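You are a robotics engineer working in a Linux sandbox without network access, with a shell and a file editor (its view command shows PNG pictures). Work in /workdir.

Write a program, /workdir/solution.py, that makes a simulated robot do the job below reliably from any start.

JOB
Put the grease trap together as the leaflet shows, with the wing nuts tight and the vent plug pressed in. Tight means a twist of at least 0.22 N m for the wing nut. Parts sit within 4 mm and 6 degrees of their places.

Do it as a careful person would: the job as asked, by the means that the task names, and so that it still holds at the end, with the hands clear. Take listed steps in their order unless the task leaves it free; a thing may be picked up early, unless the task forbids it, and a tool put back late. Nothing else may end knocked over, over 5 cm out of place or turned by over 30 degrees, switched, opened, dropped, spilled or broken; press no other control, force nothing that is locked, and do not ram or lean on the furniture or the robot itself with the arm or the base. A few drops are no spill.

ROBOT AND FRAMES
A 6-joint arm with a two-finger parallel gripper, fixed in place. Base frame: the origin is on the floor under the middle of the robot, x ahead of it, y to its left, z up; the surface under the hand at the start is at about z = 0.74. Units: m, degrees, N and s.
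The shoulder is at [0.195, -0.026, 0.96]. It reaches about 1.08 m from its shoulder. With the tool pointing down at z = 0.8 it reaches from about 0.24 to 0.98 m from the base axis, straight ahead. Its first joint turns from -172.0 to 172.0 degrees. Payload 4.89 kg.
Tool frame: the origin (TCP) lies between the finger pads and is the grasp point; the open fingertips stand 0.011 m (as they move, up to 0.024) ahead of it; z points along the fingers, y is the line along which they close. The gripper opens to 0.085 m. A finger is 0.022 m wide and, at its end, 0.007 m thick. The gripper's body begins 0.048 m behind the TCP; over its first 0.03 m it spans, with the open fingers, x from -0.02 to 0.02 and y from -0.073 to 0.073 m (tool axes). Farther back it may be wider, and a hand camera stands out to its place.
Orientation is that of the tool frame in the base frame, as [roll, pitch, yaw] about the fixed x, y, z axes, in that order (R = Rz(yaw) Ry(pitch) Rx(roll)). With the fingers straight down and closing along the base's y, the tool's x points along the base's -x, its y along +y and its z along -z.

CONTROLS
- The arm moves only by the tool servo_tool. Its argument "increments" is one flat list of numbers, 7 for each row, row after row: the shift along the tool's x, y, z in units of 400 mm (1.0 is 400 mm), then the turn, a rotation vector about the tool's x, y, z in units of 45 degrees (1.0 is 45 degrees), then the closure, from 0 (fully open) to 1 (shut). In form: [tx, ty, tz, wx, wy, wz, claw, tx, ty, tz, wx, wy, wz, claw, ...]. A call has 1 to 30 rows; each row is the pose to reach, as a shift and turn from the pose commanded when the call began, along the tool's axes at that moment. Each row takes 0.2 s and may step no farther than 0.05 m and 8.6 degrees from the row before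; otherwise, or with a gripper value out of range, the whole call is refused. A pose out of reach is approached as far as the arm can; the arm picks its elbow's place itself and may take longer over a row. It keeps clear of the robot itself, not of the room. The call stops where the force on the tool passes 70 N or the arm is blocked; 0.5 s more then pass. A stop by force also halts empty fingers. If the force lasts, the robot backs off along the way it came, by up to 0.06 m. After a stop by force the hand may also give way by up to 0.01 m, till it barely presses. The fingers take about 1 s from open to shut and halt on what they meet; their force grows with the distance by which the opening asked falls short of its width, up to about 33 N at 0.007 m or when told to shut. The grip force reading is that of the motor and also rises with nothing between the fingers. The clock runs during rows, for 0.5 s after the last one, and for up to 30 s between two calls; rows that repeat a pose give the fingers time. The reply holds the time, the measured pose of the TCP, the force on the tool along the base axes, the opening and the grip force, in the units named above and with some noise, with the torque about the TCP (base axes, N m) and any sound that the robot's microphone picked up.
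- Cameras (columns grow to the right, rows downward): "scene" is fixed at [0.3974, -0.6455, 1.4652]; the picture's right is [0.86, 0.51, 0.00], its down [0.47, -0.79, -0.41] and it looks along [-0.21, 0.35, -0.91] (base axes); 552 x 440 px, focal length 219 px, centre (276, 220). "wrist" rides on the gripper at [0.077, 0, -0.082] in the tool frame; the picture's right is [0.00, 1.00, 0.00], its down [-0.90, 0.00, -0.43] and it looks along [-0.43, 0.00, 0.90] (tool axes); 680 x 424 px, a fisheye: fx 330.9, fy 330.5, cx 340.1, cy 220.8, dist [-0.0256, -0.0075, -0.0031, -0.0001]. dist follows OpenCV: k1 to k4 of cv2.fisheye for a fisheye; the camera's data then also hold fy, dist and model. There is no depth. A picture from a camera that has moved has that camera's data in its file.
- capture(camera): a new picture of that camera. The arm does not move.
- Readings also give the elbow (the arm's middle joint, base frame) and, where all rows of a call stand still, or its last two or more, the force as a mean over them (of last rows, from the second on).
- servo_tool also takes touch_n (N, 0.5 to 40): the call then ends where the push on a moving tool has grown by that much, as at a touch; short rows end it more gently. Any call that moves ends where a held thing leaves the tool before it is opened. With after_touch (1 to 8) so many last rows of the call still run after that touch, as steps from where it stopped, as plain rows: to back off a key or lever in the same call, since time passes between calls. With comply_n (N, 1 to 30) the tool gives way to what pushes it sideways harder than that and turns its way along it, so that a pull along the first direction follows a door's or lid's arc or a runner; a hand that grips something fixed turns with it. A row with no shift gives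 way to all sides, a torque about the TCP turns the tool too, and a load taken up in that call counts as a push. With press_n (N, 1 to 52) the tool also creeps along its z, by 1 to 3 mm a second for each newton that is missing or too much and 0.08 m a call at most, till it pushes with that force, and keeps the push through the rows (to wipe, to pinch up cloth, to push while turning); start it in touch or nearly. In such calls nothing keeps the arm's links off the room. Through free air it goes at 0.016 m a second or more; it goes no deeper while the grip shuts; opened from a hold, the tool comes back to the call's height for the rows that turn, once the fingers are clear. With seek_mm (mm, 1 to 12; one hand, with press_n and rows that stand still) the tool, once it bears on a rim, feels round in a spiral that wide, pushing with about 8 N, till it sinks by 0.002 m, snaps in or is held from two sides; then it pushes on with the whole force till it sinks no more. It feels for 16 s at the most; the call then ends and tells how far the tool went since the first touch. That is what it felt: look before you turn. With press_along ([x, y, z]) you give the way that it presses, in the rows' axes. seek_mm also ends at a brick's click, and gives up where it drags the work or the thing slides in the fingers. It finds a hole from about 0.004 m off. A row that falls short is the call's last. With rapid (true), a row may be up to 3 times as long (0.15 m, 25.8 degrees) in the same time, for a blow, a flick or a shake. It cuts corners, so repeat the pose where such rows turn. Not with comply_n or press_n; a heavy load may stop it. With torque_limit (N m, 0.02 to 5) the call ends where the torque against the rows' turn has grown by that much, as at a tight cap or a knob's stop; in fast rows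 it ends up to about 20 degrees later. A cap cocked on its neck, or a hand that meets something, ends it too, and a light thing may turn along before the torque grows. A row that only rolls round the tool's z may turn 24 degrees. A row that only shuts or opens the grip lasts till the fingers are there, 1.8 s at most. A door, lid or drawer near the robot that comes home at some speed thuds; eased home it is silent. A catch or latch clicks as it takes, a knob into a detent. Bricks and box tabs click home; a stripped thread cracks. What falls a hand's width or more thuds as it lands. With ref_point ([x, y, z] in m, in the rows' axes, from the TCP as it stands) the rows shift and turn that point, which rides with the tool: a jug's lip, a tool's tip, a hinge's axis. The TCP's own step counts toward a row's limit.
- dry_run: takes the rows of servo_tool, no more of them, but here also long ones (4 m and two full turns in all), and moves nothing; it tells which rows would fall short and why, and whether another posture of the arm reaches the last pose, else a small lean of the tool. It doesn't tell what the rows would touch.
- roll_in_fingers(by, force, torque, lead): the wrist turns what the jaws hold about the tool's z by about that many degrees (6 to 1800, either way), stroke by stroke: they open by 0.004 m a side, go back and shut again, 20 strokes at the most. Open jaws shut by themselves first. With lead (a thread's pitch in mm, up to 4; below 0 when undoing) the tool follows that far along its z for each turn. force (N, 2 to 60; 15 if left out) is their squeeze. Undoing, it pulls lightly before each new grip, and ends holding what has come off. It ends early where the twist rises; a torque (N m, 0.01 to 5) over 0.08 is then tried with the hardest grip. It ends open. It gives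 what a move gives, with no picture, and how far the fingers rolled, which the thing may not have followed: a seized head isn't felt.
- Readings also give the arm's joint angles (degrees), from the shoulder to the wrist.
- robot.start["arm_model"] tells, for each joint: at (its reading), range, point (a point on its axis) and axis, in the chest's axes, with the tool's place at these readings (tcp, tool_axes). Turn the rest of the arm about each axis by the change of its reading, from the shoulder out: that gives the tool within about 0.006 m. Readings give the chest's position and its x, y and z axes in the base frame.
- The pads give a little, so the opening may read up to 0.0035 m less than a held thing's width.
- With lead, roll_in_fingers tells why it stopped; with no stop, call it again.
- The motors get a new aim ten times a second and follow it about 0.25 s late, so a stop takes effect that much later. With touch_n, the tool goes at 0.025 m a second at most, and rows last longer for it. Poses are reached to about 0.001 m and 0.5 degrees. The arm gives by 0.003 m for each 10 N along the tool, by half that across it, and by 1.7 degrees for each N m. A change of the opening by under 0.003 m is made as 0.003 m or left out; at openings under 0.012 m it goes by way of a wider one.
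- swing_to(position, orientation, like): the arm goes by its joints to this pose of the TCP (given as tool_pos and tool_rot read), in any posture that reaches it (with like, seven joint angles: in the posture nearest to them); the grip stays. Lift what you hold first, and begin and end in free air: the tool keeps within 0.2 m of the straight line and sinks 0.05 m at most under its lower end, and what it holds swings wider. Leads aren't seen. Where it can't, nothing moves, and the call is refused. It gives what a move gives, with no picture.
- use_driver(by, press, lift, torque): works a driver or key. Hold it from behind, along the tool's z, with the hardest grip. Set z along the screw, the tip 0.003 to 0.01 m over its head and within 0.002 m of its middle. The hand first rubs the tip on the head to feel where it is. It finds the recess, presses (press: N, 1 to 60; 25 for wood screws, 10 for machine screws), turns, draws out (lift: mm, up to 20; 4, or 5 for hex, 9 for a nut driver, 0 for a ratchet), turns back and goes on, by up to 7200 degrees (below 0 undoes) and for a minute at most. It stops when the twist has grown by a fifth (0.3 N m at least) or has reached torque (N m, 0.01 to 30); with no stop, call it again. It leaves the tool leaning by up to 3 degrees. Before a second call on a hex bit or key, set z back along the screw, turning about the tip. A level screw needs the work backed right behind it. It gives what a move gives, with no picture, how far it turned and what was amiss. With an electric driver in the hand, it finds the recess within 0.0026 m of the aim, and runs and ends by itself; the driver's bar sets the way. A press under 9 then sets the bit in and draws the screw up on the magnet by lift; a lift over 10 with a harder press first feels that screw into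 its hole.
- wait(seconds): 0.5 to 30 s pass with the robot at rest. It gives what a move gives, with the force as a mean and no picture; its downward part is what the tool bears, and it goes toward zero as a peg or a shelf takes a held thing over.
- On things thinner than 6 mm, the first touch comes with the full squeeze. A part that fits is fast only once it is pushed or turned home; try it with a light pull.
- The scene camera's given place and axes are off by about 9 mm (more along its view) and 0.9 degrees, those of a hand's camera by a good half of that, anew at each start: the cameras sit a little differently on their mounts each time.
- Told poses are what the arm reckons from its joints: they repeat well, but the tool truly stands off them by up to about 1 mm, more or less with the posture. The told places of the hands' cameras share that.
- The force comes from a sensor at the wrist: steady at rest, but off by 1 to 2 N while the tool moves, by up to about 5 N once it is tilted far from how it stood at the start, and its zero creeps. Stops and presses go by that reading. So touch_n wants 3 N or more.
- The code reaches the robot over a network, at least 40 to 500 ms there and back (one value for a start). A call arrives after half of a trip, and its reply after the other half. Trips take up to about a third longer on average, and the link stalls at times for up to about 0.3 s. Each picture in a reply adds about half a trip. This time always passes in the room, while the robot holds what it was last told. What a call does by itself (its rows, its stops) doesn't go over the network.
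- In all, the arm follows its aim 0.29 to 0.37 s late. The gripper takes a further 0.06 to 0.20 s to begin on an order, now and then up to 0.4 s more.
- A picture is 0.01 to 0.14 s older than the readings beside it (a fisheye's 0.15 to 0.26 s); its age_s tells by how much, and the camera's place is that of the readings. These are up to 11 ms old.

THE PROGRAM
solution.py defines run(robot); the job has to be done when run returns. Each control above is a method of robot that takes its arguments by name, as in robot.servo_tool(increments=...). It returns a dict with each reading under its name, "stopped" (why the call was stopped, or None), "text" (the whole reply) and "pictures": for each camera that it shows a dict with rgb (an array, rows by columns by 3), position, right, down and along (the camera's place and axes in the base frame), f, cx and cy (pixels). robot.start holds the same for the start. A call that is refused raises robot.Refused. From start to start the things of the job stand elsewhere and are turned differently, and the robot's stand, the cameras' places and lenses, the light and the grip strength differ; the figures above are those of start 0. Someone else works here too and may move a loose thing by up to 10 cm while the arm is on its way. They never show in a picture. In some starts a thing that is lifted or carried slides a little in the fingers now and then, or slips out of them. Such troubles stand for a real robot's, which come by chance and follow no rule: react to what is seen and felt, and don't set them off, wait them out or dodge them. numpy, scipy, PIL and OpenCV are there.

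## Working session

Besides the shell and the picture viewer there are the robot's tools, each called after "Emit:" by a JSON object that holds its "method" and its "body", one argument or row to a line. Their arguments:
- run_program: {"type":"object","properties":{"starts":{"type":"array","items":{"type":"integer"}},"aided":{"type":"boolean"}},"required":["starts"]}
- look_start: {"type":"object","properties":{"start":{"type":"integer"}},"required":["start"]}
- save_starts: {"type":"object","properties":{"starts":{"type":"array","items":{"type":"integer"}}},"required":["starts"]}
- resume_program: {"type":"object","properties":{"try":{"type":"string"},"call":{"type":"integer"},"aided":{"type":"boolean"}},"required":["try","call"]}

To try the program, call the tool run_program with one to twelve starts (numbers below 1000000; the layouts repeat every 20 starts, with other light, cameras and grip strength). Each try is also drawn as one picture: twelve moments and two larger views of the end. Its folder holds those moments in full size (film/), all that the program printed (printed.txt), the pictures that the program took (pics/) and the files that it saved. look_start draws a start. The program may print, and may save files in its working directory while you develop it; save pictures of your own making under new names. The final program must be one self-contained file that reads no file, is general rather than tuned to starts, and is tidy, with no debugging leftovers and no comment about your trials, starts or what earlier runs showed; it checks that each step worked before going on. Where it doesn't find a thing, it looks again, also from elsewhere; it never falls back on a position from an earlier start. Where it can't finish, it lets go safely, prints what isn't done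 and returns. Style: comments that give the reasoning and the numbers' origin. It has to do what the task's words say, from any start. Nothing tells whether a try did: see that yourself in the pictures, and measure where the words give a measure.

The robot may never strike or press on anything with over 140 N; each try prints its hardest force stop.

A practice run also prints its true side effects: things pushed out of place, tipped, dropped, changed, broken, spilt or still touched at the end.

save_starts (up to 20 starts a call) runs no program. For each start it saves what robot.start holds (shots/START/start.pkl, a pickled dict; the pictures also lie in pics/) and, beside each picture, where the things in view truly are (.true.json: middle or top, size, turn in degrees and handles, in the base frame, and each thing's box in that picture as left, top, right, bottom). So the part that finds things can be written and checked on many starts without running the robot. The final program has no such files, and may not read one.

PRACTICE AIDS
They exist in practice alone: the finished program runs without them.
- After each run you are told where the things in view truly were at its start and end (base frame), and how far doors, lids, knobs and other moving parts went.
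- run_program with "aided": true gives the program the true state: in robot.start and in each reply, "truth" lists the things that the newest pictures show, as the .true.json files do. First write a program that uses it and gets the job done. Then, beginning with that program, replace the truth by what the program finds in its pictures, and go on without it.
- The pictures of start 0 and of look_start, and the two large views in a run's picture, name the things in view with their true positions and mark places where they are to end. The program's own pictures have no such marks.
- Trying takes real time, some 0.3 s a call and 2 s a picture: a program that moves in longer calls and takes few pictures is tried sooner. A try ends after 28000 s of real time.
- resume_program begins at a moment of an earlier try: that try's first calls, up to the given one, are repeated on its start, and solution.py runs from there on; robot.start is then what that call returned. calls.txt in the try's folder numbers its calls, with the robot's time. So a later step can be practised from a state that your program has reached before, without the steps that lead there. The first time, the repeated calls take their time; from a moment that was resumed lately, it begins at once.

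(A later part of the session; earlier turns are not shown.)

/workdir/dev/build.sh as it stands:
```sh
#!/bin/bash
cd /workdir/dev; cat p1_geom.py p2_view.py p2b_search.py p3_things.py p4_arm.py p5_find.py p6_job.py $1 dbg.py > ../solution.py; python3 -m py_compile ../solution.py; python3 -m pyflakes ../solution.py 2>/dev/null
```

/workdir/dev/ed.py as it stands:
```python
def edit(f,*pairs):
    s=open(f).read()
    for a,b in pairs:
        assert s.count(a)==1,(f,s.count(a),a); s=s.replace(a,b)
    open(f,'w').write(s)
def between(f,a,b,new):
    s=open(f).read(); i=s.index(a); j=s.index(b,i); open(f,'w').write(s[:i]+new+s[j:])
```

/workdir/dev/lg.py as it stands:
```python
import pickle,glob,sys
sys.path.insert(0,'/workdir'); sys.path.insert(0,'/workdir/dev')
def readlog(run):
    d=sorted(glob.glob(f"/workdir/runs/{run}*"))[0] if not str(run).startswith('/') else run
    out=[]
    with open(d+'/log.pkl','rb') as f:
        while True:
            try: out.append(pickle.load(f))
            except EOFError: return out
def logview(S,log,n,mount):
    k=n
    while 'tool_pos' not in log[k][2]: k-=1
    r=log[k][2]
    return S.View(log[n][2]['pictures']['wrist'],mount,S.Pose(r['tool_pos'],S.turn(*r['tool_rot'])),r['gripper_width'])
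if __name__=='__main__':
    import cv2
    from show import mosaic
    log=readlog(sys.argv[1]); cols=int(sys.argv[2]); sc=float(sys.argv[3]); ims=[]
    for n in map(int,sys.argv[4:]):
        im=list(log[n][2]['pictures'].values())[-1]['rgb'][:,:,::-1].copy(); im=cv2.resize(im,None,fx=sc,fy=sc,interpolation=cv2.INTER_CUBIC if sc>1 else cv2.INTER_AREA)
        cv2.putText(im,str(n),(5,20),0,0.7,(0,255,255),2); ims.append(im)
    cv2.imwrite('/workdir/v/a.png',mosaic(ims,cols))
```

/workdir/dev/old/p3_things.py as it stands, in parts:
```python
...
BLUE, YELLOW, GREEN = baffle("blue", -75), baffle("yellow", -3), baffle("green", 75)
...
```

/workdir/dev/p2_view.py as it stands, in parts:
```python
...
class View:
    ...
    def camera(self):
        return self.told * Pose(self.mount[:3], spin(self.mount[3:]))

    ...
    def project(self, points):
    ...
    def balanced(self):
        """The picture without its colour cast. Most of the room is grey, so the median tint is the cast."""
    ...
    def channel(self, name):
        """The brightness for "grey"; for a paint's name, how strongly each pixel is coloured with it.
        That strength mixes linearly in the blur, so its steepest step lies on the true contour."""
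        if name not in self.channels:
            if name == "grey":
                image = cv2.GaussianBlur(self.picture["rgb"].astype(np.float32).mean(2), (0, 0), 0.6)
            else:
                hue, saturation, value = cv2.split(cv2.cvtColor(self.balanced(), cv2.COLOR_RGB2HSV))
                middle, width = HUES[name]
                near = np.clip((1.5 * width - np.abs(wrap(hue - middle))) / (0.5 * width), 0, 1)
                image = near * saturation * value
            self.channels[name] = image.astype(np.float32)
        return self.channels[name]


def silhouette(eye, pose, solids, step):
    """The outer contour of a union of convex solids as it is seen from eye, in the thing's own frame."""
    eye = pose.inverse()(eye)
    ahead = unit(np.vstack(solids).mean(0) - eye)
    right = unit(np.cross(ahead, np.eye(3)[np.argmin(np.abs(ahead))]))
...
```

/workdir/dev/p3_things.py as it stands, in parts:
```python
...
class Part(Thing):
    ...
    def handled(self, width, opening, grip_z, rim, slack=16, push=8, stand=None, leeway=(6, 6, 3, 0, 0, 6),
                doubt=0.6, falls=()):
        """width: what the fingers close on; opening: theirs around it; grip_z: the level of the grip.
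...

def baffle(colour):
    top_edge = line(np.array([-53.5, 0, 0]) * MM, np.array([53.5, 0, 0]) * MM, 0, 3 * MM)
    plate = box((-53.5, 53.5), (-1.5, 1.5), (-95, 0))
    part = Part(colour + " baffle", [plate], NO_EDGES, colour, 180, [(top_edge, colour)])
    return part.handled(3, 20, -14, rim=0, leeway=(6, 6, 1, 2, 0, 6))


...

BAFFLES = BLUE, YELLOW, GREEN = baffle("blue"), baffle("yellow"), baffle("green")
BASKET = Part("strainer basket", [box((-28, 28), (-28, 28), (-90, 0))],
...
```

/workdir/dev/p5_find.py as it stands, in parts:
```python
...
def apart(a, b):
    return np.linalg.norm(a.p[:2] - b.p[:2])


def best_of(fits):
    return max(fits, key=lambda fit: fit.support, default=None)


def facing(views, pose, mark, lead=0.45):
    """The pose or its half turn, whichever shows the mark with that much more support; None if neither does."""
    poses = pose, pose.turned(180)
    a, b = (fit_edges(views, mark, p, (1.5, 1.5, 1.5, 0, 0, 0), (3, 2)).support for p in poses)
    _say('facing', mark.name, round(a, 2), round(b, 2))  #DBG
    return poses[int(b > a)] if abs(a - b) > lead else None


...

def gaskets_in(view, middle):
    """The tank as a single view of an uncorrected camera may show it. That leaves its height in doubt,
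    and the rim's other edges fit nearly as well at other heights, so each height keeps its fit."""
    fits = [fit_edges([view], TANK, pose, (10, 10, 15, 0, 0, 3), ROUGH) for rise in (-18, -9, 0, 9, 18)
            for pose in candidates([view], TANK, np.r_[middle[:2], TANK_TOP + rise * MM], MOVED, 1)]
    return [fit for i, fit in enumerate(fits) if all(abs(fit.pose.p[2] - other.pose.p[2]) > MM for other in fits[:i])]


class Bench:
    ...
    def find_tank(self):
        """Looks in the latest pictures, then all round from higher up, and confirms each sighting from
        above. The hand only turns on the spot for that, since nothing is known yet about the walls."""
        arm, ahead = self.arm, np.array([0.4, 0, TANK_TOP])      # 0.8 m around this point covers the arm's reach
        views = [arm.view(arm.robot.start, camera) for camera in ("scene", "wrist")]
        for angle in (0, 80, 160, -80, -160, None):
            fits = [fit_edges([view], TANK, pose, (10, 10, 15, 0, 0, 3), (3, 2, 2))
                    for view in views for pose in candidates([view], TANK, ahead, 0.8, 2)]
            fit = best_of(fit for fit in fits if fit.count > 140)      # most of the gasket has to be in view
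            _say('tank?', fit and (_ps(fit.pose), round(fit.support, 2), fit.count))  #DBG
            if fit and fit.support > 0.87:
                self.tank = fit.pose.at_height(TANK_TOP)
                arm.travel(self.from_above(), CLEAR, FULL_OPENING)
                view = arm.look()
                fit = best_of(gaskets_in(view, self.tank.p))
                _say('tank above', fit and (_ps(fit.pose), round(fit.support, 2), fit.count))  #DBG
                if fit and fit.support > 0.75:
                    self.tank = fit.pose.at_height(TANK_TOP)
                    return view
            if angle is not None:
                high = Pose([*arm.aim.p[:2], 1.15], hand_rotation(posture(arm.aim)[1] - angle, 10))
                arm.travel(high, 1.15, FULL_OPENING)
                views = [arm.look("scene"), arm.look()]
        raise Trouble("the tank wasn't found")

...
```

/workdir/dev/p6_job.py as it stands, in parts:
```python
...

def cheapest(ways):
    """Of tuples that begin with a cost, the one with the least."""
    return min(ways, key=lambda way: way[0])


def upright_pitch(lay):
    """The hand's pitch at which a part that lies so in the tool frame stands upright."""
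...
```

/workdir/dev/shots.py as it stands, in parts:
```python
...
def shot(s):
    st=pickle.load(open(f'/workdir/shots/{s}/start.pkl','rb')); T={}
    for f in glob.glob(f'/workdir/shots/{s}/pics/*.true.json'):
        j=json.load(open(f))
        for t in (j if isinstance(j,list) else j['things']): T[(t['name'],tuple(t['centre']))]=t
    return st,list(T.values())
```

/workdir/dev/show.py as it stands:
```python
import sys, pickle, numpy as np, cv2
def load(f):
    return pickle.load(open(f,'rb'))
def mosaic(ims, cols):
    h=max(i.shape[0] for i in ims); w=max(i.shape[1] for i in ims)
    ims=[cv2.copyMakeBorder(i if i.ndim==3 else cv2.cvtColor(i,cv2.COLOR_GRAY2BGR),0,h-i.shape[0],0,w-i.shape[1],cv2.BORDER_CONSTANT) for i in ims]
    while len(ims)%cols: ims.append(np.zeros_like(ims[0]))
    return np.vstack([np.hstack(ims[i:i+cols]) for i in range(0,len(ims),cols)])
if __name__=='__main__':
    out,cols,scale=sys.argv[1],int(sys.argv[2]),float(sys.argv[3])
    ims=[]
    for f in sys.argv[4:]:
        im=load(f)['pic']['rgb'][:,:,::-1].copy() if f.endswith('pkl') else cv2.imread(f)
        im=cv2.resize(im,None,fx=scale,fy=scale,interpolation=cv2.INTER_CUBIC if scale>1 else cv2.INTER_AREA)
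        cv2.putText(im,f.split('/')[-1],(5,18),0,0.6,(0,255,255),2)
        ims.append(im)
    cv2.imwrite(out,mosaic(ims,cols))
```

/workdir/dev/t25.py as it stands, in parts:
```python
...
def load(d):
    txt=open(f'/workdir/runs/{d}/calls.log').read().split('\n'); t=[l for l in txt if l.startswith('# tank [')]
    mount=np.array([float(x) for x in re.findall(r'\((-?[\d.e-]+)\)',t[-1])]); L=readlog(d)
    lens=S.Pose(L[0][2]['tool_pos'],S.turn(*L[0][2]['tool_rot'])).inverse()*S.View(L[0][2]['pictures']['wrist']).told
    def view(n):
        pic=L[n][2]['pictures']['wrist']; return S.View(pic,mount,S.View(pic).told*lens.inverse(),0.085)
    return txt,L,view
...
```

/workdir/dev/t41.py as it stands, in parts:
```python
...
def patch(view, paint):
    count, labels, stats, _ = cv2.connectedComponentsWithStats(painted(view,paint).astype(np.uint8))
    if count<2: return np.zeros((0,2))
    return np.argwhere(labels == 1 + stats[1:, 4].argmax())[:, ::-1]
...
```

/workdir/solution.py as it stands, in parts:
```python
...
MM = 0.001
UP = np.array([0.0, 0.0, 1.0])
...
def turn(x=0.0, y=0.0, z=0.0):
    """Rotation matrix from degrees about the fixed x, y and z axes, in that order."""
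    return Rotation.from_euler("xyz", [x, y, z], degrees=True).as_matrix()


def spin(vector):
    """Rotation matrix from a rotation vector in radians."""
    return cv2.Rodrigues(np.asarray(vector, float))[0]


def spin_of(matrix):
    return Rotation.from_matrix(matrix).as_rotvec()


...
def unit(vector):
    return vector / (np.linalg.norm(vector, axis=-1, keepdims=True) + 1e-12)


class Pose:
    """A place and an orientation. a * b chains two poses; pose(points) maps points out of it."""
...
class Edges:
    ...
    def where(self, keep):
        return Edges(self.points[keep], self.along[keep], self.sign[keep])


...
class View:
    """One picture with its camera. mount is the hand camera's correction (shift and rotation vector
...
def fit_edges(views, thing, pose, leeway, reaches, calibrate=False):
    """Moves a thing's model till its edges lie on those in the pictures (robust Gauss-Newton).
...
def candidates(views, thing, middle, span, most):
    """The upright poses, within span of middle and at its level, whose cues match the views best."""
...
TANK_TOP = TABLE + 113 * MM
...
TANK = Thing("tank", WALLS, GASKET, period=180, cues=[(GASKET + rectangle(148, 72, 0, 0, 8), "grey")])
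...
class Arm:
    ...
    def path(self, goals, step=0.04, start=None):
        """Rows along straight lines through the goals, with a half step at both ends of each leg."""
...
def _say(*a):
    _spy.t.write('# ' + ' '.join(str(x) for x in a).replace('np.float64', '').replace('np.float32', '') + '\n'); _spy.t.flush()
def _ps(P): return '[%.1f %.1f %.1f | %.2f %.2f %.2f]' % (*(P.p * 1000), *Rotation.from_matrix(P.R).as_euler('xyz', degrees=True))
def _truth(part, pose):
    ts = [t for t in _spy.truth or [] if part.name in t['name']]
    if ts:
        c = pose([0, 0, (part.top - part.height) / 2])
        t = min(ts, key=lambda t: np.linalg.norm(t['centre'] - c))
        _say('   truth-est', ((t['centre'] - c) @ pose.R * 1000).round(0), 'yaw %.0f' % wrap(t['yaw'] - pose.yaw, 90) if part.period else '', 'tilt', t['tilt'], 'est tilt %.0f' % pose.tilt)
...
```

```bash
cd /workdir/dev; python3 lg.py 021_start113 3 0.8 2 3 6 9 13 16 2>&1 | tail -3; grep -h "# tank? \|# tank above" ../runs/019*/calls.log ../runs/021*/calls.log | sed 's/\[.*\]//' | sort | uniq -c | sort -k5 | head -70
```

```text
     23 # tank above ('', (1.0), 196)
      6 # tank? ('', (0.83), 196)
      1 # tank? ('', (0.96), 196)
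      1 # tank? ('', (0.97), 177)
      2 # tank? ('', (0.97), 196)
      5 # tank? ('', (0.98), 196)
      1 # tank? ('', (0.99), 172)
      2 # tank? ('', (0.99), 196)
     11 # tank? ('', (1.0), 196)
```

View /workdir/v/a.png

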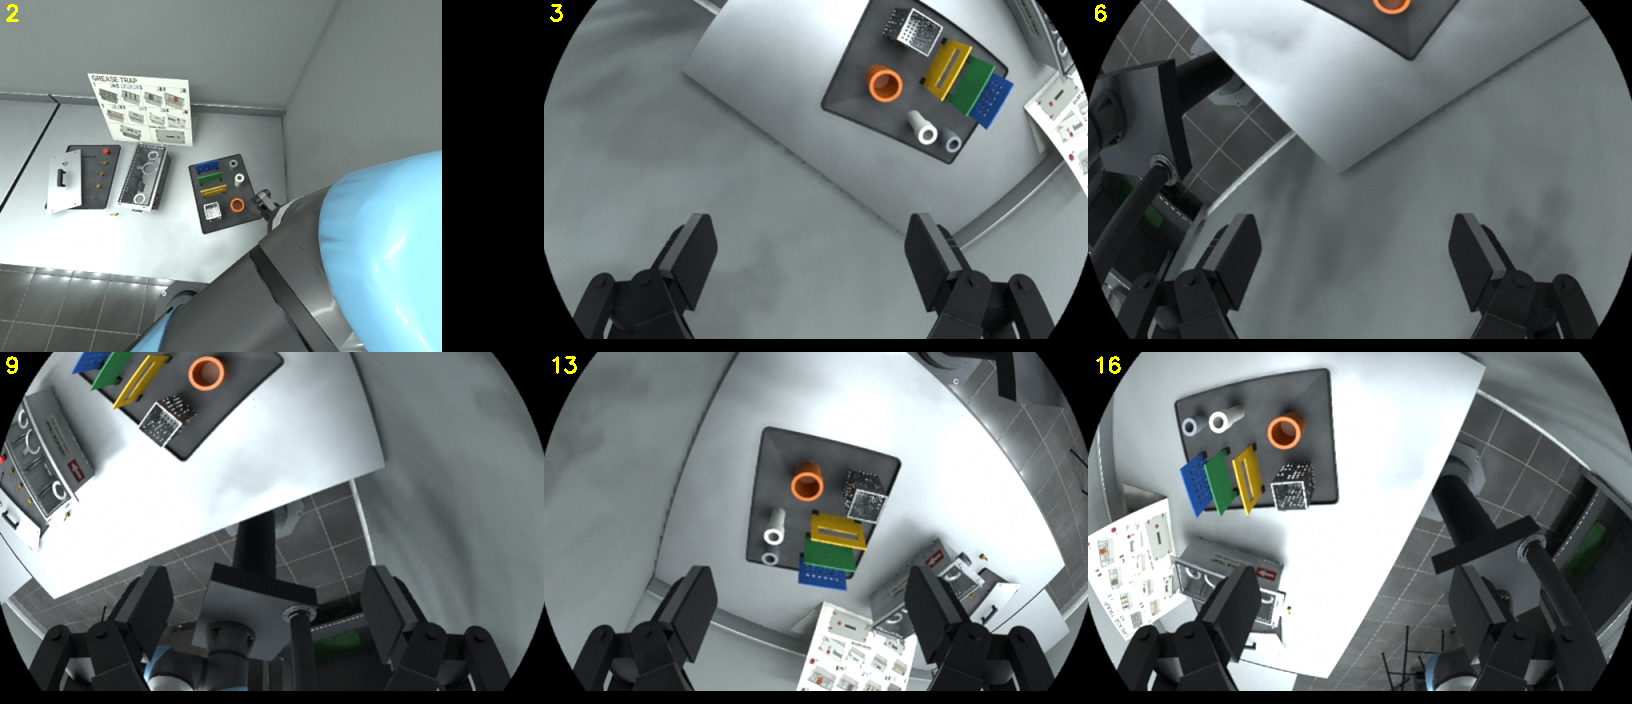

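Emit:
{"method": "save_starts", "body": {
  "starts": [300,301,302,303,304,305,306,307,308,309,310,311,312,313,314,315,316,317,318,319]
}}

```text
shots/300: start.pkl, pics/000_scene.true.json, pics/000_wrist.true.json
shots/301: start.pkl, pics/000_scene.true.json, pics/000_wrist.true.json
shots/302: start.pkl, pics/000_scene.true.json, pics/000_wrist.true.json
shots/303: start.pkl, pics/000_scene.true.json, pics/000_wrist.true.json
shots/304: start.pkl, pics/000_scene.true.json, pics/000_wrist.true.json
shots/305: start.pkl, pics/000_scene.true.json, pics/000_wrist.true.json
shots/306: start.pkl, pics/000_scene.true.json, pics/000_wrist.true.json
shots/307: start.pkl, pics/000_scene.true.json, pics/000_wrist.true.json
shots/308: start.pkl, pics/000_scene.true.json, pics/000_wrist.true.json
shots/309: start.pkl, pics/000_scene.true.json, pics/000_wrist.true.json
shots/310: start.pkl, pics/000_scene.true.json, pics/000_wrist.true.json
shots/311: start.pkl, pics/000_scene.true.json, pics/000_wrist.true.json
shots/312: start.pkl, pics/000_scene.true.json, pics/000_wrist.true.json
shots/313: start.pkl, pics/000_scene.true.json, pics/000_wrist.true.json
shots/314: start.pkl, pics/000_scene.true.json, pics/000_wrist.true.json
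shots/315: start.pkl, pics/000_scene.true.json, pics/000_wrist.true.json
shots/316: start.pkl, pics/000_scene.true.json, pics/000_wrist.true.json
shots/317: start.pkl, pics/000_scene.true.json, pics/000_wrist.true.json
shots/318: start.pkl, pics/000_scene.true.json, pics/000_wrist.true.json
shots/319: start.pkl, pics/000_scene.true.json, pics/000_wrist.true.json
```

Emit:
{"method": "save_starts", "body": {
  "starts": [320,321,322,323,324,325,326,327,328,329,330,331,332,333,334,335,336,337,338,339]
}}

```text
shots/320: start.pkl, pics/000_scene.true.json, pics/000_wrist.true.json
shots/321: start.pkl, pics/000_scene.true.json, pics/000_wrist.true.json
shots/322: start.pkl, pics/000_scene.true.json, pics/000_wrist.true.json
shots/323: start.pkl, pics/000_scene.true.json, pics/000_wrist.true.json
shots/324: start.pkl, pics/000_scene.true.json, pics/000_wrist.true.json
shots/325: start.pkl, pics/000_scene.true.json, pics/000_wrist.true.json
shots/326: start.pkl, pics/000_scene.true.json, pics/000_wrist.true.json
shots/327: start.pkl, pics/000_scene.true.json, pics/000_wrist.true.json
shots/328: start.pkl, pics/000_scene.true.json, pics/000_wrist.true.json
shots/329: start.pkl, pics/000_scene.true.json, pics/000_wrist.true.json
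shots/330: start.pkl, pics/000_scene.true.json, pics/000_wrist.true.json
shots/331: start.pkl, pics/000_scene.true.json, pics/000_wrist.true.json
shots/332: start.pkl, pics/000_scene.true.json, pics/000_wrist.true.json
shots/333: start.pkl, pics/000_scene.true.json, pics/000_wrist.true.json
shots/334: start.pkl, pics/000_scene.true.json, pics/000_wrist.true.json
shots/335: start.pkl, pics/000_scene.true.json, pics/000_wrist.true.json
shots/336: start.pkl, pics/000_scene.true.json, pics/000_wrist.true.json
shots/337: start.pkl, pics/000_scene.true.json, pics/000_wrist.true.json
shots/338: start.pkl, pics/000_scene.true.json, pics/000_wrist.true.json
shots/339: start.pkl, pics/000_scene.true.json, pics/000_wrist.true.json
```

```bash
cd /workdir/dev; ls ../shots | tr '\n' ' '; cat shots.py; ls ../shots/300 ../shots/300/pics
```

```text
0 1 10 11 12 13 14 15 16 17 18 19 2 3 300 301 302 303 304 305 306 307 308 309 310 311 312 313 314 315 316 317 318 319 320 321 322 323 324 325 326 327 328 329 330 331 332 333 334 335 336 337 338 339 4 5 6 7 8 9 import pickle,json,glob,numpy as np,types
def build(*parts):
    m=types.ModuleType('S'); exec(''.join(open(f'/workdir/dev/{p}.py').read() for p in parts),m.__dict__); return m
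def shot(s):
    st=pickle.load(open(f'/workdir/shots/{s}/start.pkl','rb')); T={}
    for f in glob.glob(f'/workdir/shots/{s}/pics/*.true.json'):
        j=json.load(open(f))
        for t in (j if isinstance(j,list) else j['things']): T[(t['name'],tuple(t['centre']))]=t
    return st,list(T.values())
../shots/300:
pics
start.pkl

../shots/300/pics:
000_scene.json
000_scene.png
000_scene.true.json
000_wrist.json
000_wrist.png
000_wrist.true.json
```

```bash
cd /workdir/dev; cat > t42.py <<'EOF'
import sys,os,numpy as np
sys.path.insert(0,'/workdir'); sys.path.insert(0,'/workdir/dev')
from solution import *
from shots import shot
from multiprocessing import Pool
def one(s):
    st,T=shot(s); tank=[t for t in T if 'tank' in t['name']]
    c=np.array(tank[0]['centre']) if tank else np.zeros(3)
    tool=Pose(st['tool_pos'],turn(*st['tool_rot']))
    views=[View(st['pictures']['scene']),View(st['pictures']['wrist'],None,tool,0.085)]
    out=[]
    for i,view in enumerate(views):
        for pose in candidates([view],TANK,np.array([0.4,0,TANK_TOP]),0.8,2):
            f=fit_edges([view],TANK,pose,(10,10,15,0,0,3),(3,2,2))
            if f.count>140: out.append(('sw'[i],np.linalg.norm(f.pose.p[:2]-c[:2])<0.05,round(float(f.support),2)))
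    return s,bool(tank),max([o[2] for o in out if o[1]],default=0),max([(o[2],o[0]) for o in out if not o[1]],default=(0,''))
if __name__=='__main__':
    with Pool(2) as p: R=p.map(one,sorted(map(int,os.listdir('/workdir/shots'))))
    print('true',sorted((r[2],r[0],r[1]) for r in R)[:16]); print('false',sorted(((r[3],r[0]) for r in R),reverse=True)[:14])
EOF
OMP_NUM_THREADS=1 python3 t42.py
```

```text
true [(0, 305, True), (0.84, 308, True), (0.87, 339, True), (0.89, 19, True), (0.9, 328, True), (0.94, 333, True), (0.96, 302, True), (0.96, 303, True), (0.96, 304, True), (0.97, 5, True), (0.97, 332, True), (0.98, 4, True), (0.98, 10, True), (0.98, 15, True), (0.98, 17, True), (0.98, 300, True)]
false [((0.91, 's'), 320), ((0.84, 's'), 18), ((0.82, 's'), 307), ((0.76, 's'), 325), ((0.74, 'w'), 335), ((0.73, 's'), 339), ((0.73, 's'), 308), ((0.72, 's'), 329), ((0.72, 's'), 323), ((0.72, 's'), 6), ((0.71, 'w'), 14), ((0.71, 's'), 318), ((0.7, 's'), 326), ((0.69, 'w'), 313)]
```

```bash
cd /workdir/dev; cp -r p*.py old/ 2>/dev/null; for f in p*.py; do cp $f old/${f%.py}_021.py; done; cat x6.py; cat x4.py | head -40; python3 - <<'EOF'
import pickle
for i,c in enumerate(pickle.load(open('fell.pkl','rb'))): print(i,c['run'][-3:],c['t']['name'][:6],c['t']['tilt'],c['t']['foot_top_z'],len(c['views']),end=' | ')
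EOF
```

```text
# practice only: lets go of baffles and the basket on their way, to see how they come to rest
def run(robot):
    rng = np.random.default_rng(int(abs(robot.start['pictures']['wrist']['rgb'].sum()) % 100000))
    job = Job(robot); arm, bench = job.arm, job.bench
    send = arm.send
    class Dropped(Exception): pass
    bench.survey()
    for part, seat in STEPS[:4]:
        try:
            pose, grasp, turned = job.approach(part, seat); job.take(part, pose, grasp)
        except Trouble as e:
            _say('TROUBLE!!', part.name, e); job.recover(seat); continue
        u = rng.uniform(0.25, 1.1)
        def spy(poses, claws=None, **options):
            k = min(int(u * (len(poses) - 3)), len(poses) - 4); o = 1 - (part.width + 6 * MM) / FULL_OPENING
            ps = poses[:k + 4]
            send(ps + ps[-1:] * 2, [1] * k + [o] * 6)
            _say('DROP', part.name, '%.2f' % u, _ps(bench.tank.inverse() * poses[k] * job.held)); raise Dropped
        arm.send = spy
        try: job.carry(bench.tank * turned)
        except (Dropped, Trouble): pass
        arm.send = send; job.part = None
        try:
            bench.look_over(0.03, -0.15, 0)
            t = [t for t in _spy.truth if t['name'] == part.name]
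            if not t: _say('GONE', part.name); continue
            t = t[0]; c = np.array(t['centre']); _say('FELL', t, _ps(bench.tank.inverse() * Pose(c)))
            for a in (0, 90, -90, 180) if t['tilt'] > 3 else ():
                arm.travel(viewpoint(c, 0.3, bench.heading() + a, -3), 1.0, FULL_OPENING); arm.look()
        except Trouble as e:
            _say('TROUBLE!!', e); break
    job.finish()

# practice only: lets go of parts on purpose, to try the recovery
DROPS = {'seat': 'baffle basket cup pipe lid', 'way': 'nut plug'}
_main = run
def run(robot):
    rng = np.random.default_rng(int(abs(robot.start['pictures']['wrist']['rgb'].sum()) % 100000))
    job = Job(robot); arm, bench = job.arm, job.bench
    state = {'armed': None}
    send = arm.send
    def drop(poses, k):
        part = job.part; o = 1 - min(FULL_OPENING, part.width + 14 * MM) / FULL_OPENING
        ps = poses[:k + 1] + (poses[k + 1:k + 4] + [poses[min(len(poses) - 1, k + 3)]] * 3)[:3]
        send(ps + ps[-1:] * 2, [1] * k + [o] * (len(ps) + 2 - k)); send(ps[-1:] * 2, [1, 1])
        _say('DROP', part.name, state['armed'], _ps(bench.tank.inverse() * poses[k] * job.held)); state['armed'] = None
        return 'the held thing left the tool'
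    def spy(poses, claws=None, **options):
        a = state['armed']
        if a and job.part and claws is None or a and job.part and set(claws) == {1}:
            seat = bench.tank * state['seat']; d = [apart(p * job.held, seat) for p in poses]
            if a[0] == 'way':
                total = apart(job.origin, seat)
                ks = [k for k in range(len(poses)) if d[k] < a[1] * total + 0.004]
                if ks: return drop(poses, ks[0])
            elif 'touch_n' in options and d[0] < 0.006:
                z = [(p * job.held).p[2] - seat.p[2] for p in poses]
                ks = [k for k in range(len(poses)) if z[k] < a[1]]
                if ks and a[1] > 0.01:
                    if ks[0] and send(poses[:ks[0]], **options): return 'touch'
                    return drop([poses[ks[0]]], 0)
        return send(poses, claws, **options)
    arm.send = spy
    try:
        bench.survey()
        for part, seat in STEPS:
            kind = [k for k, v in DROPS.items() if part.name.split()[-1] in v]
            state['seat'] = seat
            state['armed'] = None if not kind else ('way', float(np.clip(rng.uniform(-0.15, 0.7), 0, 1))) if kind[0] == 'way' else ('seat', rng.uniform(0.3, 1) * (CARRY + part.height - (bench.tank * seat).p[2]))
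            try:
                job.install(part, seat); _say('DONE', part.name)
            except Trouble as e:
0 201 yellow 88 [0.74, 0.765] 4 | 1 201 green  100 [0.742, 0.762] 4 | 2 201 blue b 90 [0.74, 0.743] 4 | 3 201 strain 3 [0.743, 0.836] 0 | 4 203 yellow 97 [0.752, 0.848] 4 | 5 203 blue b 12 [0.744, 0.851] 4 | 6 203 strain 0 [0.744, 0.834] 0 | 7 205 yellow 4 [0.744, 0.839] 4 | 8 205 green  176 [0.744, 0.839] 4 | 9 205 blue b 90 [0.744, 0.778] 4 | 10 205 strain 39 [0.744, 0.849] 4 | 11 206 yellow 40 [0.799, 0.94] 4 | 12 206 green  71 [0.763, 0.896] 4 | 13 206 blue b 81 [0.74, 0.763] 4 | 14 206 strain 27 [0.765, 0.873] 4 | 15 207 yellow 90 [0.74, 0.743] 4 | 16 207 green  90 [0.764, 0.767] 4 | 17 207 blue b 88 [0.74, 0.777] 4 | 18 207 strain 0 [0.744, 0.834] 0 | 19 210 yellow 46 [0.798, 0.941] 4 | 20 210 green  72 [0.744, 0.778] 4 | 21 210 blue b 0 [0.75, 0.845] 0 | 22 210 strain 90 [0.744, 0.8] 4 | 23 212 yellow 9 [0.744, 0.849] 4 | 24 212 green  16 [0.74, 0.837] 4 | 25 212 blue b 0 [0.744, 0.839] 0 | 26 212 strain 80 [0.74, 0.813] 4 | 27 215 yellow 3 [0.744, 0.839] 0 | 28 215 green  90 [0.75, 0.857] 4 | 29 215 blue b 90 [0.854, 0.857] 4 | 30 215 strain 48 [0.775, 0.892] 4 | 
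```

```bash
cd /workdir/dev; cat > e.py <<'EOF'
from ed import edit
edit('p3_things.py',
("""def baffle(colour):
    top_edge""","""def baffle(colour, gaps):
    \"\"\"gaps: the levels between which the middle of its face is cut out or has holes.\"\"\"
    top_edge"""),
("""    return part.handled(3, 20, -14, rim=0, leeway=(6, 6, 1, 2, 0, 6))
""","""    part.gaps = np.array([(x, 0, z) for x in range(-36, 37, 3) for z in range(*gaps, 2)]) * MM
    return part.handled(3, 20, -14, rim=0, leeway=(6, 6, 1, 2, 0, 6))


def on_edge(quarters):
    \"\"\"A baffle that stands with so many quarter turns in its own plane: its pose over the middle
    of its foot, and the corner of its top that lies toward x.\"\"\"
    half_length, half_height = (47.5, 53.5) if quarters % 2 else (53.5, 47.5)
    pose = Pose(UP * half_height * MM, turn(y=90 * quarters)) * Pose(UP * 47.5 * MM)
    return pose, np.array([half_length, 0, 2 * half_height]) * MM
"""),
("""baffle("blue"), baffle("yellow"), baffle("green")""","""baffle("blue", (-90, -69)), baffle("yellow", (-39, -24)), baffle("green", (-91, -76))"""))
edit('p2_view.py',
("""            self.channels[name] = image.astype(np.float32)
        return self.channels[name]
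""","""            self.channels[name] = image.astype(np.float32)
        return self.channels[name]

    def painted(self, paint, points):
        \"\"\"Whether each point shows in that paint, which is far more saturated than anything grey.\"\"\"
        excess = self.channel(paint) - 0.3 * self.balanced().max(2) - 4
        return map_coordinates(excess, self.project(points).T[::-1], order=1, cval=-1) > 0
"""))
edit('p5_find.py',
("""def gaskets_in(view, middle):""","""def patch(view, paint, middle, span):
    \"\"\"The largest patch of the paint within span of middle, as the points, 1 mm apart, at which
    its sight lines cross that level.\"\"\"
    steps = np.arange(-span, span, MM)
    grid = middle + np.stack(np.meshgrid(steps, steps, [0.0]), -1).reshape(-1, 3)
    mask = view.painted(paint, grid).reshape(len(steps), -1).astype(np.uint8)
    count, labels, stats, _ = cv2.connectedComponentsWithStats(mask)
    return grid[labels.ravel() == 1 + stats[1:, cv2.CC_STAT_AREA].argmax()] if count > 1 else grid[:0]


def dropped_baffle(views, part, near):
    \"\"\"The pose of a baffle that lies anyhow, or None. Its shadow, as cast from each camera on the
    level of near, has to span its patch of paint in every direction; where it is hidden it may span more.\"\"\"
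    angles = np.radians(np.arange(0, 360, 15))
    directions = np.array([np.cos(angles), np.sin(angles), 0 * angles]) / MM
    patches = [(view.camera.p, patch(view, part.paint, near, 0.17)) for view in views]
    spans = [(eye, (points @ directions).max(0)) for eye, points in patches if len(points) > 200]
    if len(spans) < 3:
        return None

    def placed(x):
        return Pose(near + x[:3] * 0.05, spin(x[3:])) * Pose(UP * part.height / 2)

    def misses(x):
        corners, over = placed(x)(part.corners), []
        for eye, span in spans:
            shadow = eye + (corners - eye) * (near[2] - eye[2]) / (corners[:, 2:] - eye[2])
            over += [*(shadow @ directions).max(0) - span]
        return np.where(np.array(over) < 0, over, np.sqrt(1 + 2 * np.abs(over)) - 1)

    starts = product(range(0, 180, 45), (-50, 0, 50), range(0, 180, 45))
    fits = [least_squares(misses, np.r_[0, 0, 0, spin_of(turn(x=lean, z=yaw) @ turn(y=swing))], max_nfev=25)
            for yaw, lean, swing in starts]
    best = min(fits, key=lambda fit: fit.cost)
    pose = placed(best.x)
    # The outline is the same upside down; the views that face the plate tell where its gaps are.
    slants = [abs(unit(view.camera.p - pose.p) @ pose.R[:, 1]) for view in views]
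    fronts = [view for view, slant in zip(views, slants) if slant > 0.7 * max(slants)]
    ways = pose, pose * Pose(-UP * part.height, turn(y=180))
    solid = [max(view.painted(part.paint, way(part.gaps)).mean() for view in fronts) for way in ways]
    _say('dropped', _ps(ways[np.argmin(solid)]), 'rms %.1f' % np.sqrt(np.mean(best.fun ** 2)), np.round(solid, 2)); _truth(part, pose)  #DBG
    return ways[np.argmin(solid)] if np.mean(best.fun ** 2) < 3 ** 2 else None


def gaskets_in(view, middle):"""),
("""        above. The hand only turns on the spot for that, since nothing is known yet about the walls.\"\"\"
        arm, ahead = self.arm, np.array([0.4, 0, TANK_TOP])      # 0.8 m around this point covers the arm's reach
        views = [arm.view(arm.robot.start, camera) for camera in ("scene", "wrist")]
""","""        above. The hand only turns on the spot for that, since nothing is known yet about the walls.
        A tray or the leaflet may fit the gasket fairly well too, so doubtful sightings wait till the end.\"\"\"
        arm, ahead = self.arm, np.array([0.4, 0, TANK_TOP])      # 0.8 m around this point covers the arm's reach
        views, sightings = [arm.view(arm.robot.start, camera) for camera in ("scene", "wrist")], []
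"""),
("""            fit = best_of(fit for fit in fits if fit.count > 140)      # most of the gasket has to be in view
            _say('tank?', fit and (_ps(fit.pose), round(fit.support, 2), fit.count))  #DBG
            if fit and fit.support > 0.87:
                self.tank""","""            sightings += [fit for fit in fits if fit.count > 140]      # most of the gasket has to be in view
            _say('tank?', [(_ps(fit.pose), round(fit.support, 2), fit.count) for fit in fits if fit.support > 0.6])  #DBG
            while (fit := best_of(sightings)) and fit.support > (0.6 if angle is None else 0.87):
                sightings = [other for other in sightings if apart(other.pose, fit.pose) > 30 * MM]
                self.tank"""))
EOF
python3 e.py; ./build.sh; cat > t43.py <<'EOF'
import sys,pickle,time,numpy as np,cv2
sys.path.insert(0,'/workdir'); sys.path.insert(0,'/workdir/dev')
import solution as S
from solution import *
from multiprocessing import Pool
cases=pickle.load(open('fell.pkl','rb'))
def mk(c,p,r): return View(p,c['mount'],Pose(r['tool_pos'],turn(*r['tool_rot'])),r['gripper_width'])
def one(i):
    said=[]; S._say=lambda *a: said.append(' '.join(map(str,a[2:]))); S._truth=lambda *a:0
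    c=cases[i]; part={'y':YELLOW,'g':GREEN,'b':BLUE}[c['t']['name'][0]]
    views=[mk(c,*v) for v in c['views']]; t=time.time()
    pose=dropped_baffle(views,part,np.r_[np.array(c['t']['centre'][:2])+[0.015,-0.01],0.82])
    if pose is None: return f"{i} None {said}",None
    z=pose(part.corners)[:,2]
    return f"{i} {part.paint} err {((pose([0,0,-0.0475])-c['t']['centre'])*1e3).round()} z {(np.array([z.min(),z.max()])-c['t']['foot_top_z']).round(3)*1e3} tilt {pose.tilt:.0f} vs {c['t']['tilt']} {said} {time.time()-t:.1f}s",pose
if __name__=='__main__':
    I=[i for i,c in enumerate(cases) if c['views'] and c['t']['name'][0]!='s']
    with Pool(2) as p: res=p.map(one,I)
    for r,_ in res: print(r)
    pickle.dump({i:(r[1].p,r[1].R) for i,r in zip(I,res) if r[1]},open('fellposes.pkl','wb'))
EOF
OMP_NUM_THREADS=1 python3 t43.py
```

```text
0 yellow err [-1.  0.  0.] z [-2.  1.] tilt 87 vs 88 ['rms 0.5 [1.   0.04]'] 0.9s
1 green err [-1.  2. -3.] z [-8.  1.] tilt 105 vs 100 ['rms 2.3 [1. 0.]'] 0.9s
2 blue err [-1.  0. -2.] z [-4. -2.] tilt 90 vs 90 ['rms 1.9 [0.79 1.  ]'] 0.9s
4 yellow err [-1. -0. -0.] z [ 0. -1.] tilt 97 vs 97 ['rms 0.6 [1.   0.25]'] 0.9s
5 blue err [-2. -1. -1.] z [-1. -1.] tilt 12 vs 12 ['rms 0.9 [1.   0.95]'] 0.8s
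7 yellow err [-1.  0.  2.] z [1. 1.] tilt 4 vs 4 ['rms 0.7 [0.38 1.  ]'] 0.8s
8 None ['rms 4.4 [0.96 0.  ]']
9 blue err [-0.  1. -0.] z [-2.  1.] tilt 90 vs 90 ['rms 0.7 [0.99 1.  ]'] 0.9s
11 yellow err [ 1. -1. -1.] z [-1. -0.] tilt 40 vs 40 ['rms 1.1 [1.   0.24]'] 0.8s
12 green err [ 1. -3. -3.] z [-1. -5.] tilt 74 vs 71 ['rms 2.0 [1.   0.02]'] 0.8s
13 blue err [ 0. -2. -1.] z [-1.  0.] tilt 80 vs 81 ['rms 0.7 [1.   0.96]'] 0.9s
15 yellow err [-1. -1. -1.] z [-2. -1.] tilt 91 vs 90 ['rms 1.2 [0. 1.]'] 0.9s
16 green err [ 0. -1. -3.] z [-4. -2.] tilt 90 vs 90 ['rms 1.0 [1. 0.]'] 0.9s
17 blue err [ 1. -1. -2.] z [-3. -1.] tilt 89 vs 88 ['rms 1.1 [1.   0.97]'] 0.9s
19 yellow err [ 1. -1.  0.] z [-0. -0.] tilt 46 vs 46 ['rms 0.9 [0.11 1.  ]'] 0.8s
20 green err [ 1. -1. -2.] z [-3. -1.] tilt 71 vs 72 ['rms 0.6 [1. 0.]'] 0.9s
23 yellow err [-1. -1. -0.] z [0. 0.] tilt 9 vs 9 ['rms 0.6 [1.   0.38]'] 0.7s
24 green err [-0. -2. -3.] z [-11.   3.] tilt 86 vs 16 ['rms 2.2 [0.92 0.8 ]'] 0.8s
28 None ['rms 3.0 [0.98 0.01]']
29 blue err [-1.  1. -2.] z [-5.  0.] tilt 93 vs 90 ['rms 1.7 [0.9 1. ]'] 0.8s
```

```bash
cd /workdir/dev; cat > t44.py <<'EOF'
from t43 import *
from show import mosaic
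ims=[]
for i in map(int,sys.argv[1:]):
    c=cases[i]; part={'y':YELLOW,'g':GREEN,'b':BLUE}[c['t']['name'][0]]
    for v in [mk(c,*v) for v in c['views']]:
        m=(v.channel(part.paint)-0.3*v.balanced().max(2)-4>0).astype(np.uint8)
        im=np.clip((v.picture['rgb'][:,:,::-1]/255.)**0.7*255,0,255).astype(np.uint8).copy()
        cs,_=cv2.findContours(m,cv2.RETR_LIST,cv2.CHAIN_APPROX_NONE); cv2.drawContours(im,cs,-1,(255,0,255),1)
        im=im[120:320,240:440].copy(); cv2.putText(im,str(i),(5,15),0,0.6,(0,255,255),2); ims.append(im)
cv2.imwrite('/workdir/v/a.png',mosaic(ims,8))
EOF
python3 t44.py 8 24 28 1 5 9 13 17
```

```text
(no output)
```

View /workdir/v/a.png

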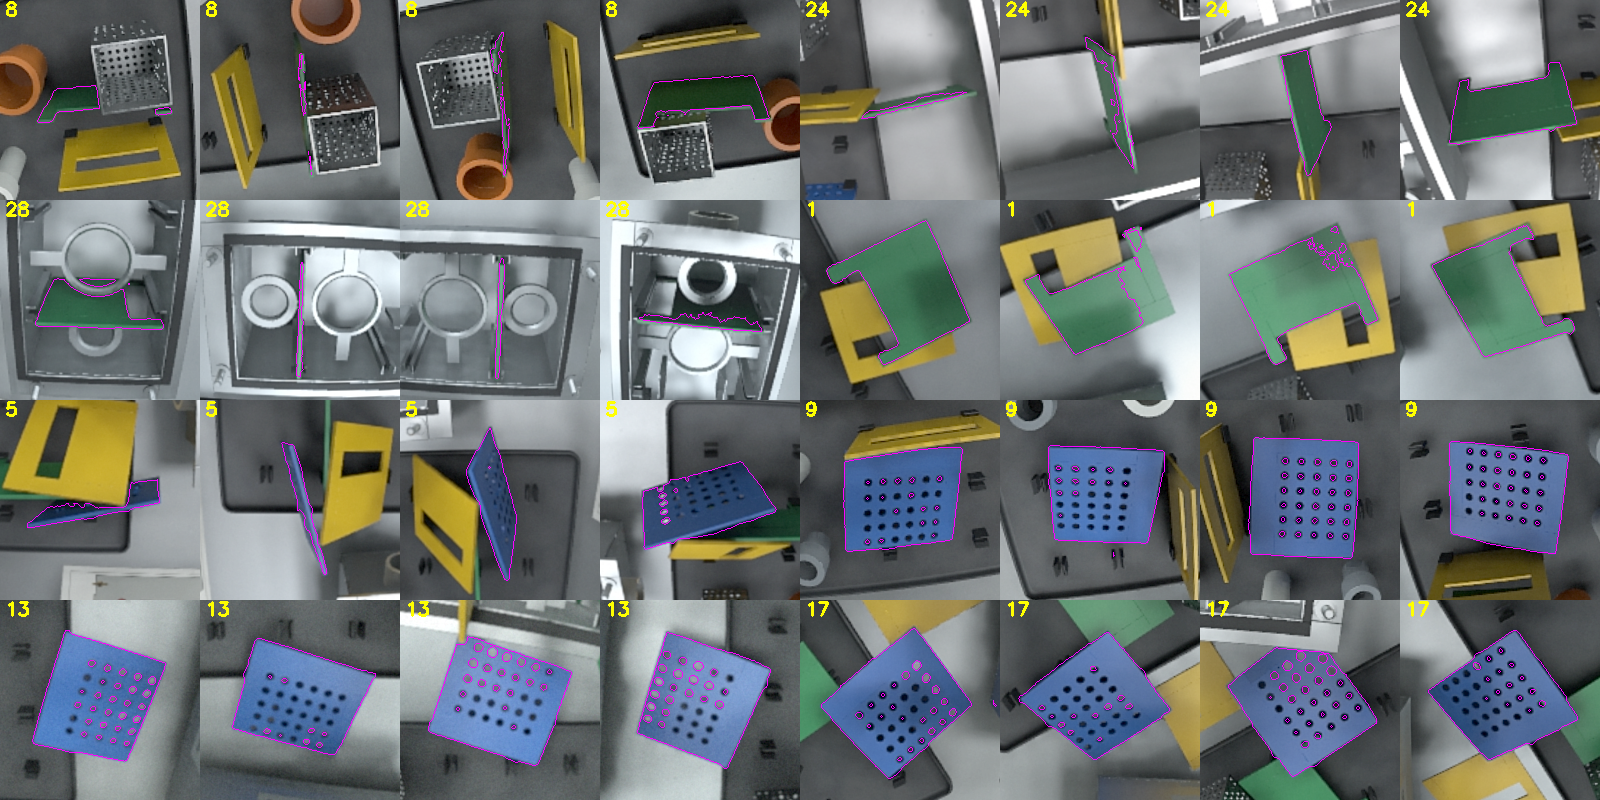

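```bash
cd /workdir/dev; cat > e.py <<'EOF'
from ed import edit
edit('p2_view.py',
("""    def painted(self, paint, points):
        \"\"\"Whether each point shows in that paint, which is far more saturated than anything grey.\"\"\"
        excess = self.channel(paint) - 0.3 * self.balanced().max(2) - 4
        return map_coordinates(excess, self.project(points).T[::-1], order=1, cval=-1) > 0
""","""    def sample(self, image, points):
        return map_coordinates(image, self.project(points).T[::-1], order=1)
"""))
edit('p5_find.py',
("""    \"\"\"The largest patch of the paint within span of middle, as the points, 1 mm apart, at which
    its sight lines cross that level.\"\"\"""","""    \"\"\"The largest patch of the paint within span of middle, as the points, 1 mm apart, at which
    its sight lines cross that level. Even in glare, a paint is saturated by a quarter.\"\"\""""),
("""    mask = view.painted(paint, grid).reshape(len(steps), -1).astype(np.uint8)
    count, labels, stats, _ = cv2.connectedComponentsWithStats(mask)
    return grid[labels.ravel() == 1 + stats[1:, cv2.CC_STAT_AREA].argmax()] if count > 1 else grid[:0]
""","""    painted = view.sample(view.channel(paint) - 0.25 * view.balanced().max(2), grid) > 4
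    joined = cv2.dilate(painted.reshape(len(steps), -1).astype(np.uint8), np.ones((9, 9)))
    labels = cv2.connectedComponents(joined)[1].ravel() * painted
    return grid[painted & (labels == np.bincount(labels[painted], minlength=1).argmax())]
"""),
("""    starts = product(range(0, 180, 45), (-50, 0, 50), range(0, 180, 45))
    fits = [least_squares(misses, np.r_[0, 0, 0, spin_of(turn(x=lean, z=yaw) @ turn(y=swing))], max_nfev=25)
            for yaw, lean, swing in starts]
    best = min(fits, key=lambda fit: fit.cost)
    pose = placed(best.x)
    # The outline is the same upside down; the views that face the plate tell where its gaps are.
    slants = [abs(unit(view.camera.p - pose.p) @ pose.R[:, 1]) for view in views]
    fronts = [view for view, slant in zip(views, slants) if slant > 0.7 * max(slants)]
    ways = pose, pose * Pose(-UP * part.height, turn(y=180))
    solid = [max(view.painted(part.paint, way(part.gaps)).mean() for view in fronts) for way in ways]
    _say('dropped', _ps(ways[np.argmin(solid)]), 'rms %.1f' % np.sqrt(np.mean(best.fun ** 2)), np.round(solid, 2)); _truth(part, pose)  #DBG
    return ways[np.argmin(solid)] if np.mean(best.fun ** 2) < 3 ** 2 else None
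""","""    def filled(pose):
        \"\"\"How far its gaps would be filled with paint, in the views that face it.\"\"\"
        slants = [abs(unit(view.camera.p - pose.p) @ pose.R[:, 1]) for view in views]
        points = pose(np.vstack([part.gaps, part.gaps * [1, 1, 0] - UP * 10 * MM]))
        levels = [view.sample(view.channel(part.paint), points)
                  for view, slant in zip(views, slants) if slant > 0.7 * max(slants)]
        return max(np.mean(level[:len(part.gaps)] > 0.7 * np.percentile(level, 80) + 2) for level in levels)

    ways = []
    for yaw, lean, swing in product(range(0, 180, 45), (-50, 0, 50), range(0, 180, 45)):
        fit = least_squares(misses, np.r_[0, 0, 0, spin_of(turn(x=lean, z=yaw) @ turn(y=swing))], max_nfev=25)
        # The outline is the same upside down and much the same on its side; only the gaps tell these apart.
        for pose in placed(fit.x), placed(fit.x) * Pose(-UP * part.height, turn(y=180)):
            ways.append((fit.fun.std() + 3 * filled(pose), fit.fun.std(), pose))
    _, miss, pose = cheapest(ways)
    _say('dropped', _ps(pose), 'rms %.1f' % miss, 'filled %.2f %.2f' % (filled(pose), filled(pose * Pose(-UP * part.height, turn(y=180))))); _truth(part, pose)  #DBG
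    return pose if miss < 4 else None
"""),
("""def facing(views""","""def cheapest(ways):
    \"\"\"Of tuples that begin with a cost, the one with the least.\"\"\"
    return min(ways, key=lambda way: way[0])


def facing(views"""))
edit('p6_job.py',
("""def cheapest(ways):
    \"\"\"Of tuples that begin with a cost, the one with the least.\"\"\"
    return min(ways, key=lambda way: way[0])


""",""))
EOF
python3 e.py; ./build.sh; OMP_NUM_THREADS=1 python3 t43.py
```

```text
0 yellow err [-5.  0.  1.] z [0. 1.] tilt 83 vs 88 ['rms 2.4 filled 0.04 1.00'] 1.0s
1 green err [-2.  1. -3.] z [-6. -1.] tilt 102 vs 100 ['rms 0.9 filled 0.00 1.00'] 1.0s
2 None ['rms 7.1 filled 0.00 0.61']
4 yellow err [-1. -0. -0.] z [ 0. -1.] tilt 97 vs 97 ['rms 0.5 filled 0.00 1.00'] 1.0s
5 blue err [-1. -1. -1.] z [-0.  0.] tilt 12 vs 12 ['rms 0.7 filled 0.55 1.00'] 0.9s
7 yellow err [-1.  0.  2.] z [1. 1.] tilt 4 vs 4 ['rms 0.7 filled 0.03 1.00'] 0.8s
8 green err [-2. -1. -6.] z [-7. -6.] tilt 175 vs 176 ['rms 3.3 filled 0.14 0.70'] 0.9s
9 blue err [-1.  1.  3.] z [5. 1.] tilt 90 vs 90 ['rms 1.3 filled 0.69 0.99'] 0.9s
11 yellow err [ 0. -1. -0.] z [-0.  0.] tilt 40 vs 40 ['rms 0.8 filled 0.04 1.00'] 0.9s
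12 green err [ 0. -2. -1.] z [ 0. -3.] tilt 73 vs 71 ['rms 1.6 filled 0.00 0.80'] 0.8s
13 blue err [ 0. -2. -0.] z [-1.  1.] tilt 80 vs 81 ['rms 0.7 filled 0.63 1.00'] 0.9s
15 yellow err [-1. -1. -1.] z [-1. -1.] tilt 90 vs 90 ['rms 1.0 filled 0.00 1.00'] 0.9s
16 None ['rms 5.5 filled 0.77 0.84']
17 blue err [ 1. -1. -2.] z [-3. -0.] tilt 88 vs 88 ['rms 1.0 filled 0.69 0.97'] 1.0s
19 yellow err [ 1. -1.  1.] z [0. 0.] tilt 46 vs 46 ['rms 0.9 filled 0.00 1.00'] 0.9s
20 green err [ 1. -1. -1.] z [-2.  0.] tilt 71 vs 72 ['rms 0.5 filled 0.00 1.00'] 0.8s
23 yellow err [-1. -1.  0.] z [1. 1.] tilt 9 vs 9 ['rms 0.6 filled 0.00 1.00'] 0.8s
24 green err [-2. -1. -5.] z [-6. -5.] tilt 15 vs 16 ['rms 1.5 filled 0.00 1.00'] 0.9s
28 green err [-5. -0. -1.] z [-2. -1.] tilt 90 vs 90 ['rms 2.2 filled 0.00 0.64'] 0.9s
29 blue err [-1.  1. -1.] z [-4.  1.] tilt 93 vs 90 ['rms 2.2 filled 0.69 1.00'] 0.9s
```

```bash
cd /workdir/dev; sed -i 's/- 0.25 \* view.balanced/- 0.3 * view.balanced/; s/Even in glare, a paint is saturated by a quarter./A paint is far more saturated than its reflections./' p5_find.py; ./build.sh; OMP_NUM_THREADS=1 python3 t43.py
```

```text
0 yellow err [-5. -0.  1.] z [-0.  1.] tilt 83 vs 88 ['rms 2.2 filled 0.04 1.00'] 1.0s
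1 green err [-1.  2. -4.] z [-7.  0.] tilt 104 vs 100 ['rms 1.2 filled 0.00 1.00'] 1.1s
2 None ['rms 6.7 filled 0.02 0.65']
4 yellow err [-1. -0. -0.] z [ 0. -1.] tilt 97 vs 97 ['rms 0.6 filled 0.00 1.00'] 0.9s
5 blue err [-2. -1. -1.] z [-1. -1.] tilt 12 vs 12 ['rms 0.7 filled 0.57 1.00'] 0.9s
7 yellow err [-1.  0.  2.] z [1. 1.] tilt 5 vs 4 ['rms 0.7 filled 0.00 1.00'] 0.8s
8 green err [-2. -2. -7.] z [-11.  -3.] tilt 173 vs 176 ['rms 3.4 filled 0.12 0.74'] 0.8s
9 blue err [0. 1. 2.] z [-0.  5.] tilt 86 vs 90 ['rms 1.3 filled 0.68 1.00'] 1.0s
11 yellow err [ 1. -1. -1.] z [-1. -0.] tilt 40 vs 40 ['rms 0.9 filled 0.06 1.00'] 0.9s
12 green err [ 1. -3. -3.] z [-1. -5.] tilt 74 vs 71 ['rms 1.6 filled 0.00 0.81'] 0.9s
13 blue err [ 0. -2. -1.] z [-1.  0.] tilt 80 vs 81 ['rms 0.6 filled 0.64 1.00'] 1.0s
15 yellow err [-1. -1. -1.] z [-2. -1.] tilt 91 vs 90 ['rms 1.0 filled 0.00 1.00'] 1.0s
16 None ['rms 5.9 filled 0.59 0.95']
17 blue err [ 1. -1. -2.] z [-3. -1.] tilt 89 vs 88 ['rms 1.0 filled 0.68 0.97'] 1.0s
19 yellow err [ 1. -1.  0.] z [-0. -0.] tilt 46 vs 46 ['rms 0.8 filled 0.00 1.00'] 0.9s
20 green err [ 1. -1. -2.] z [-3. -1.] tilt 71 vs 72 ['rms 0.5 filled 0.00 1.00'] 1.0s
23 yellow err [-1. -1. -0.] z [0. 0.] tilt 9 vs 9 ['rms 0.6 filled 0.00 1.00'] 0.8s
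24 green err [-2. -2. -6.] z [-7. -6.] tilt 15 vs 16 ['rms 1.7 filled 0.00 1.00'] 0.9s
28 green err [-2. -0. -2.] z [-3. -3.] tilt 90 vs 90 ['rms 2.2 filled 0.00 0.72'] 1.0s
29 blue err [-1.  1. -2.] z [-5.  0.] tilt 93 vs 90 ['rms 1.7 filled 0.69 1.00'] 0.9s
```

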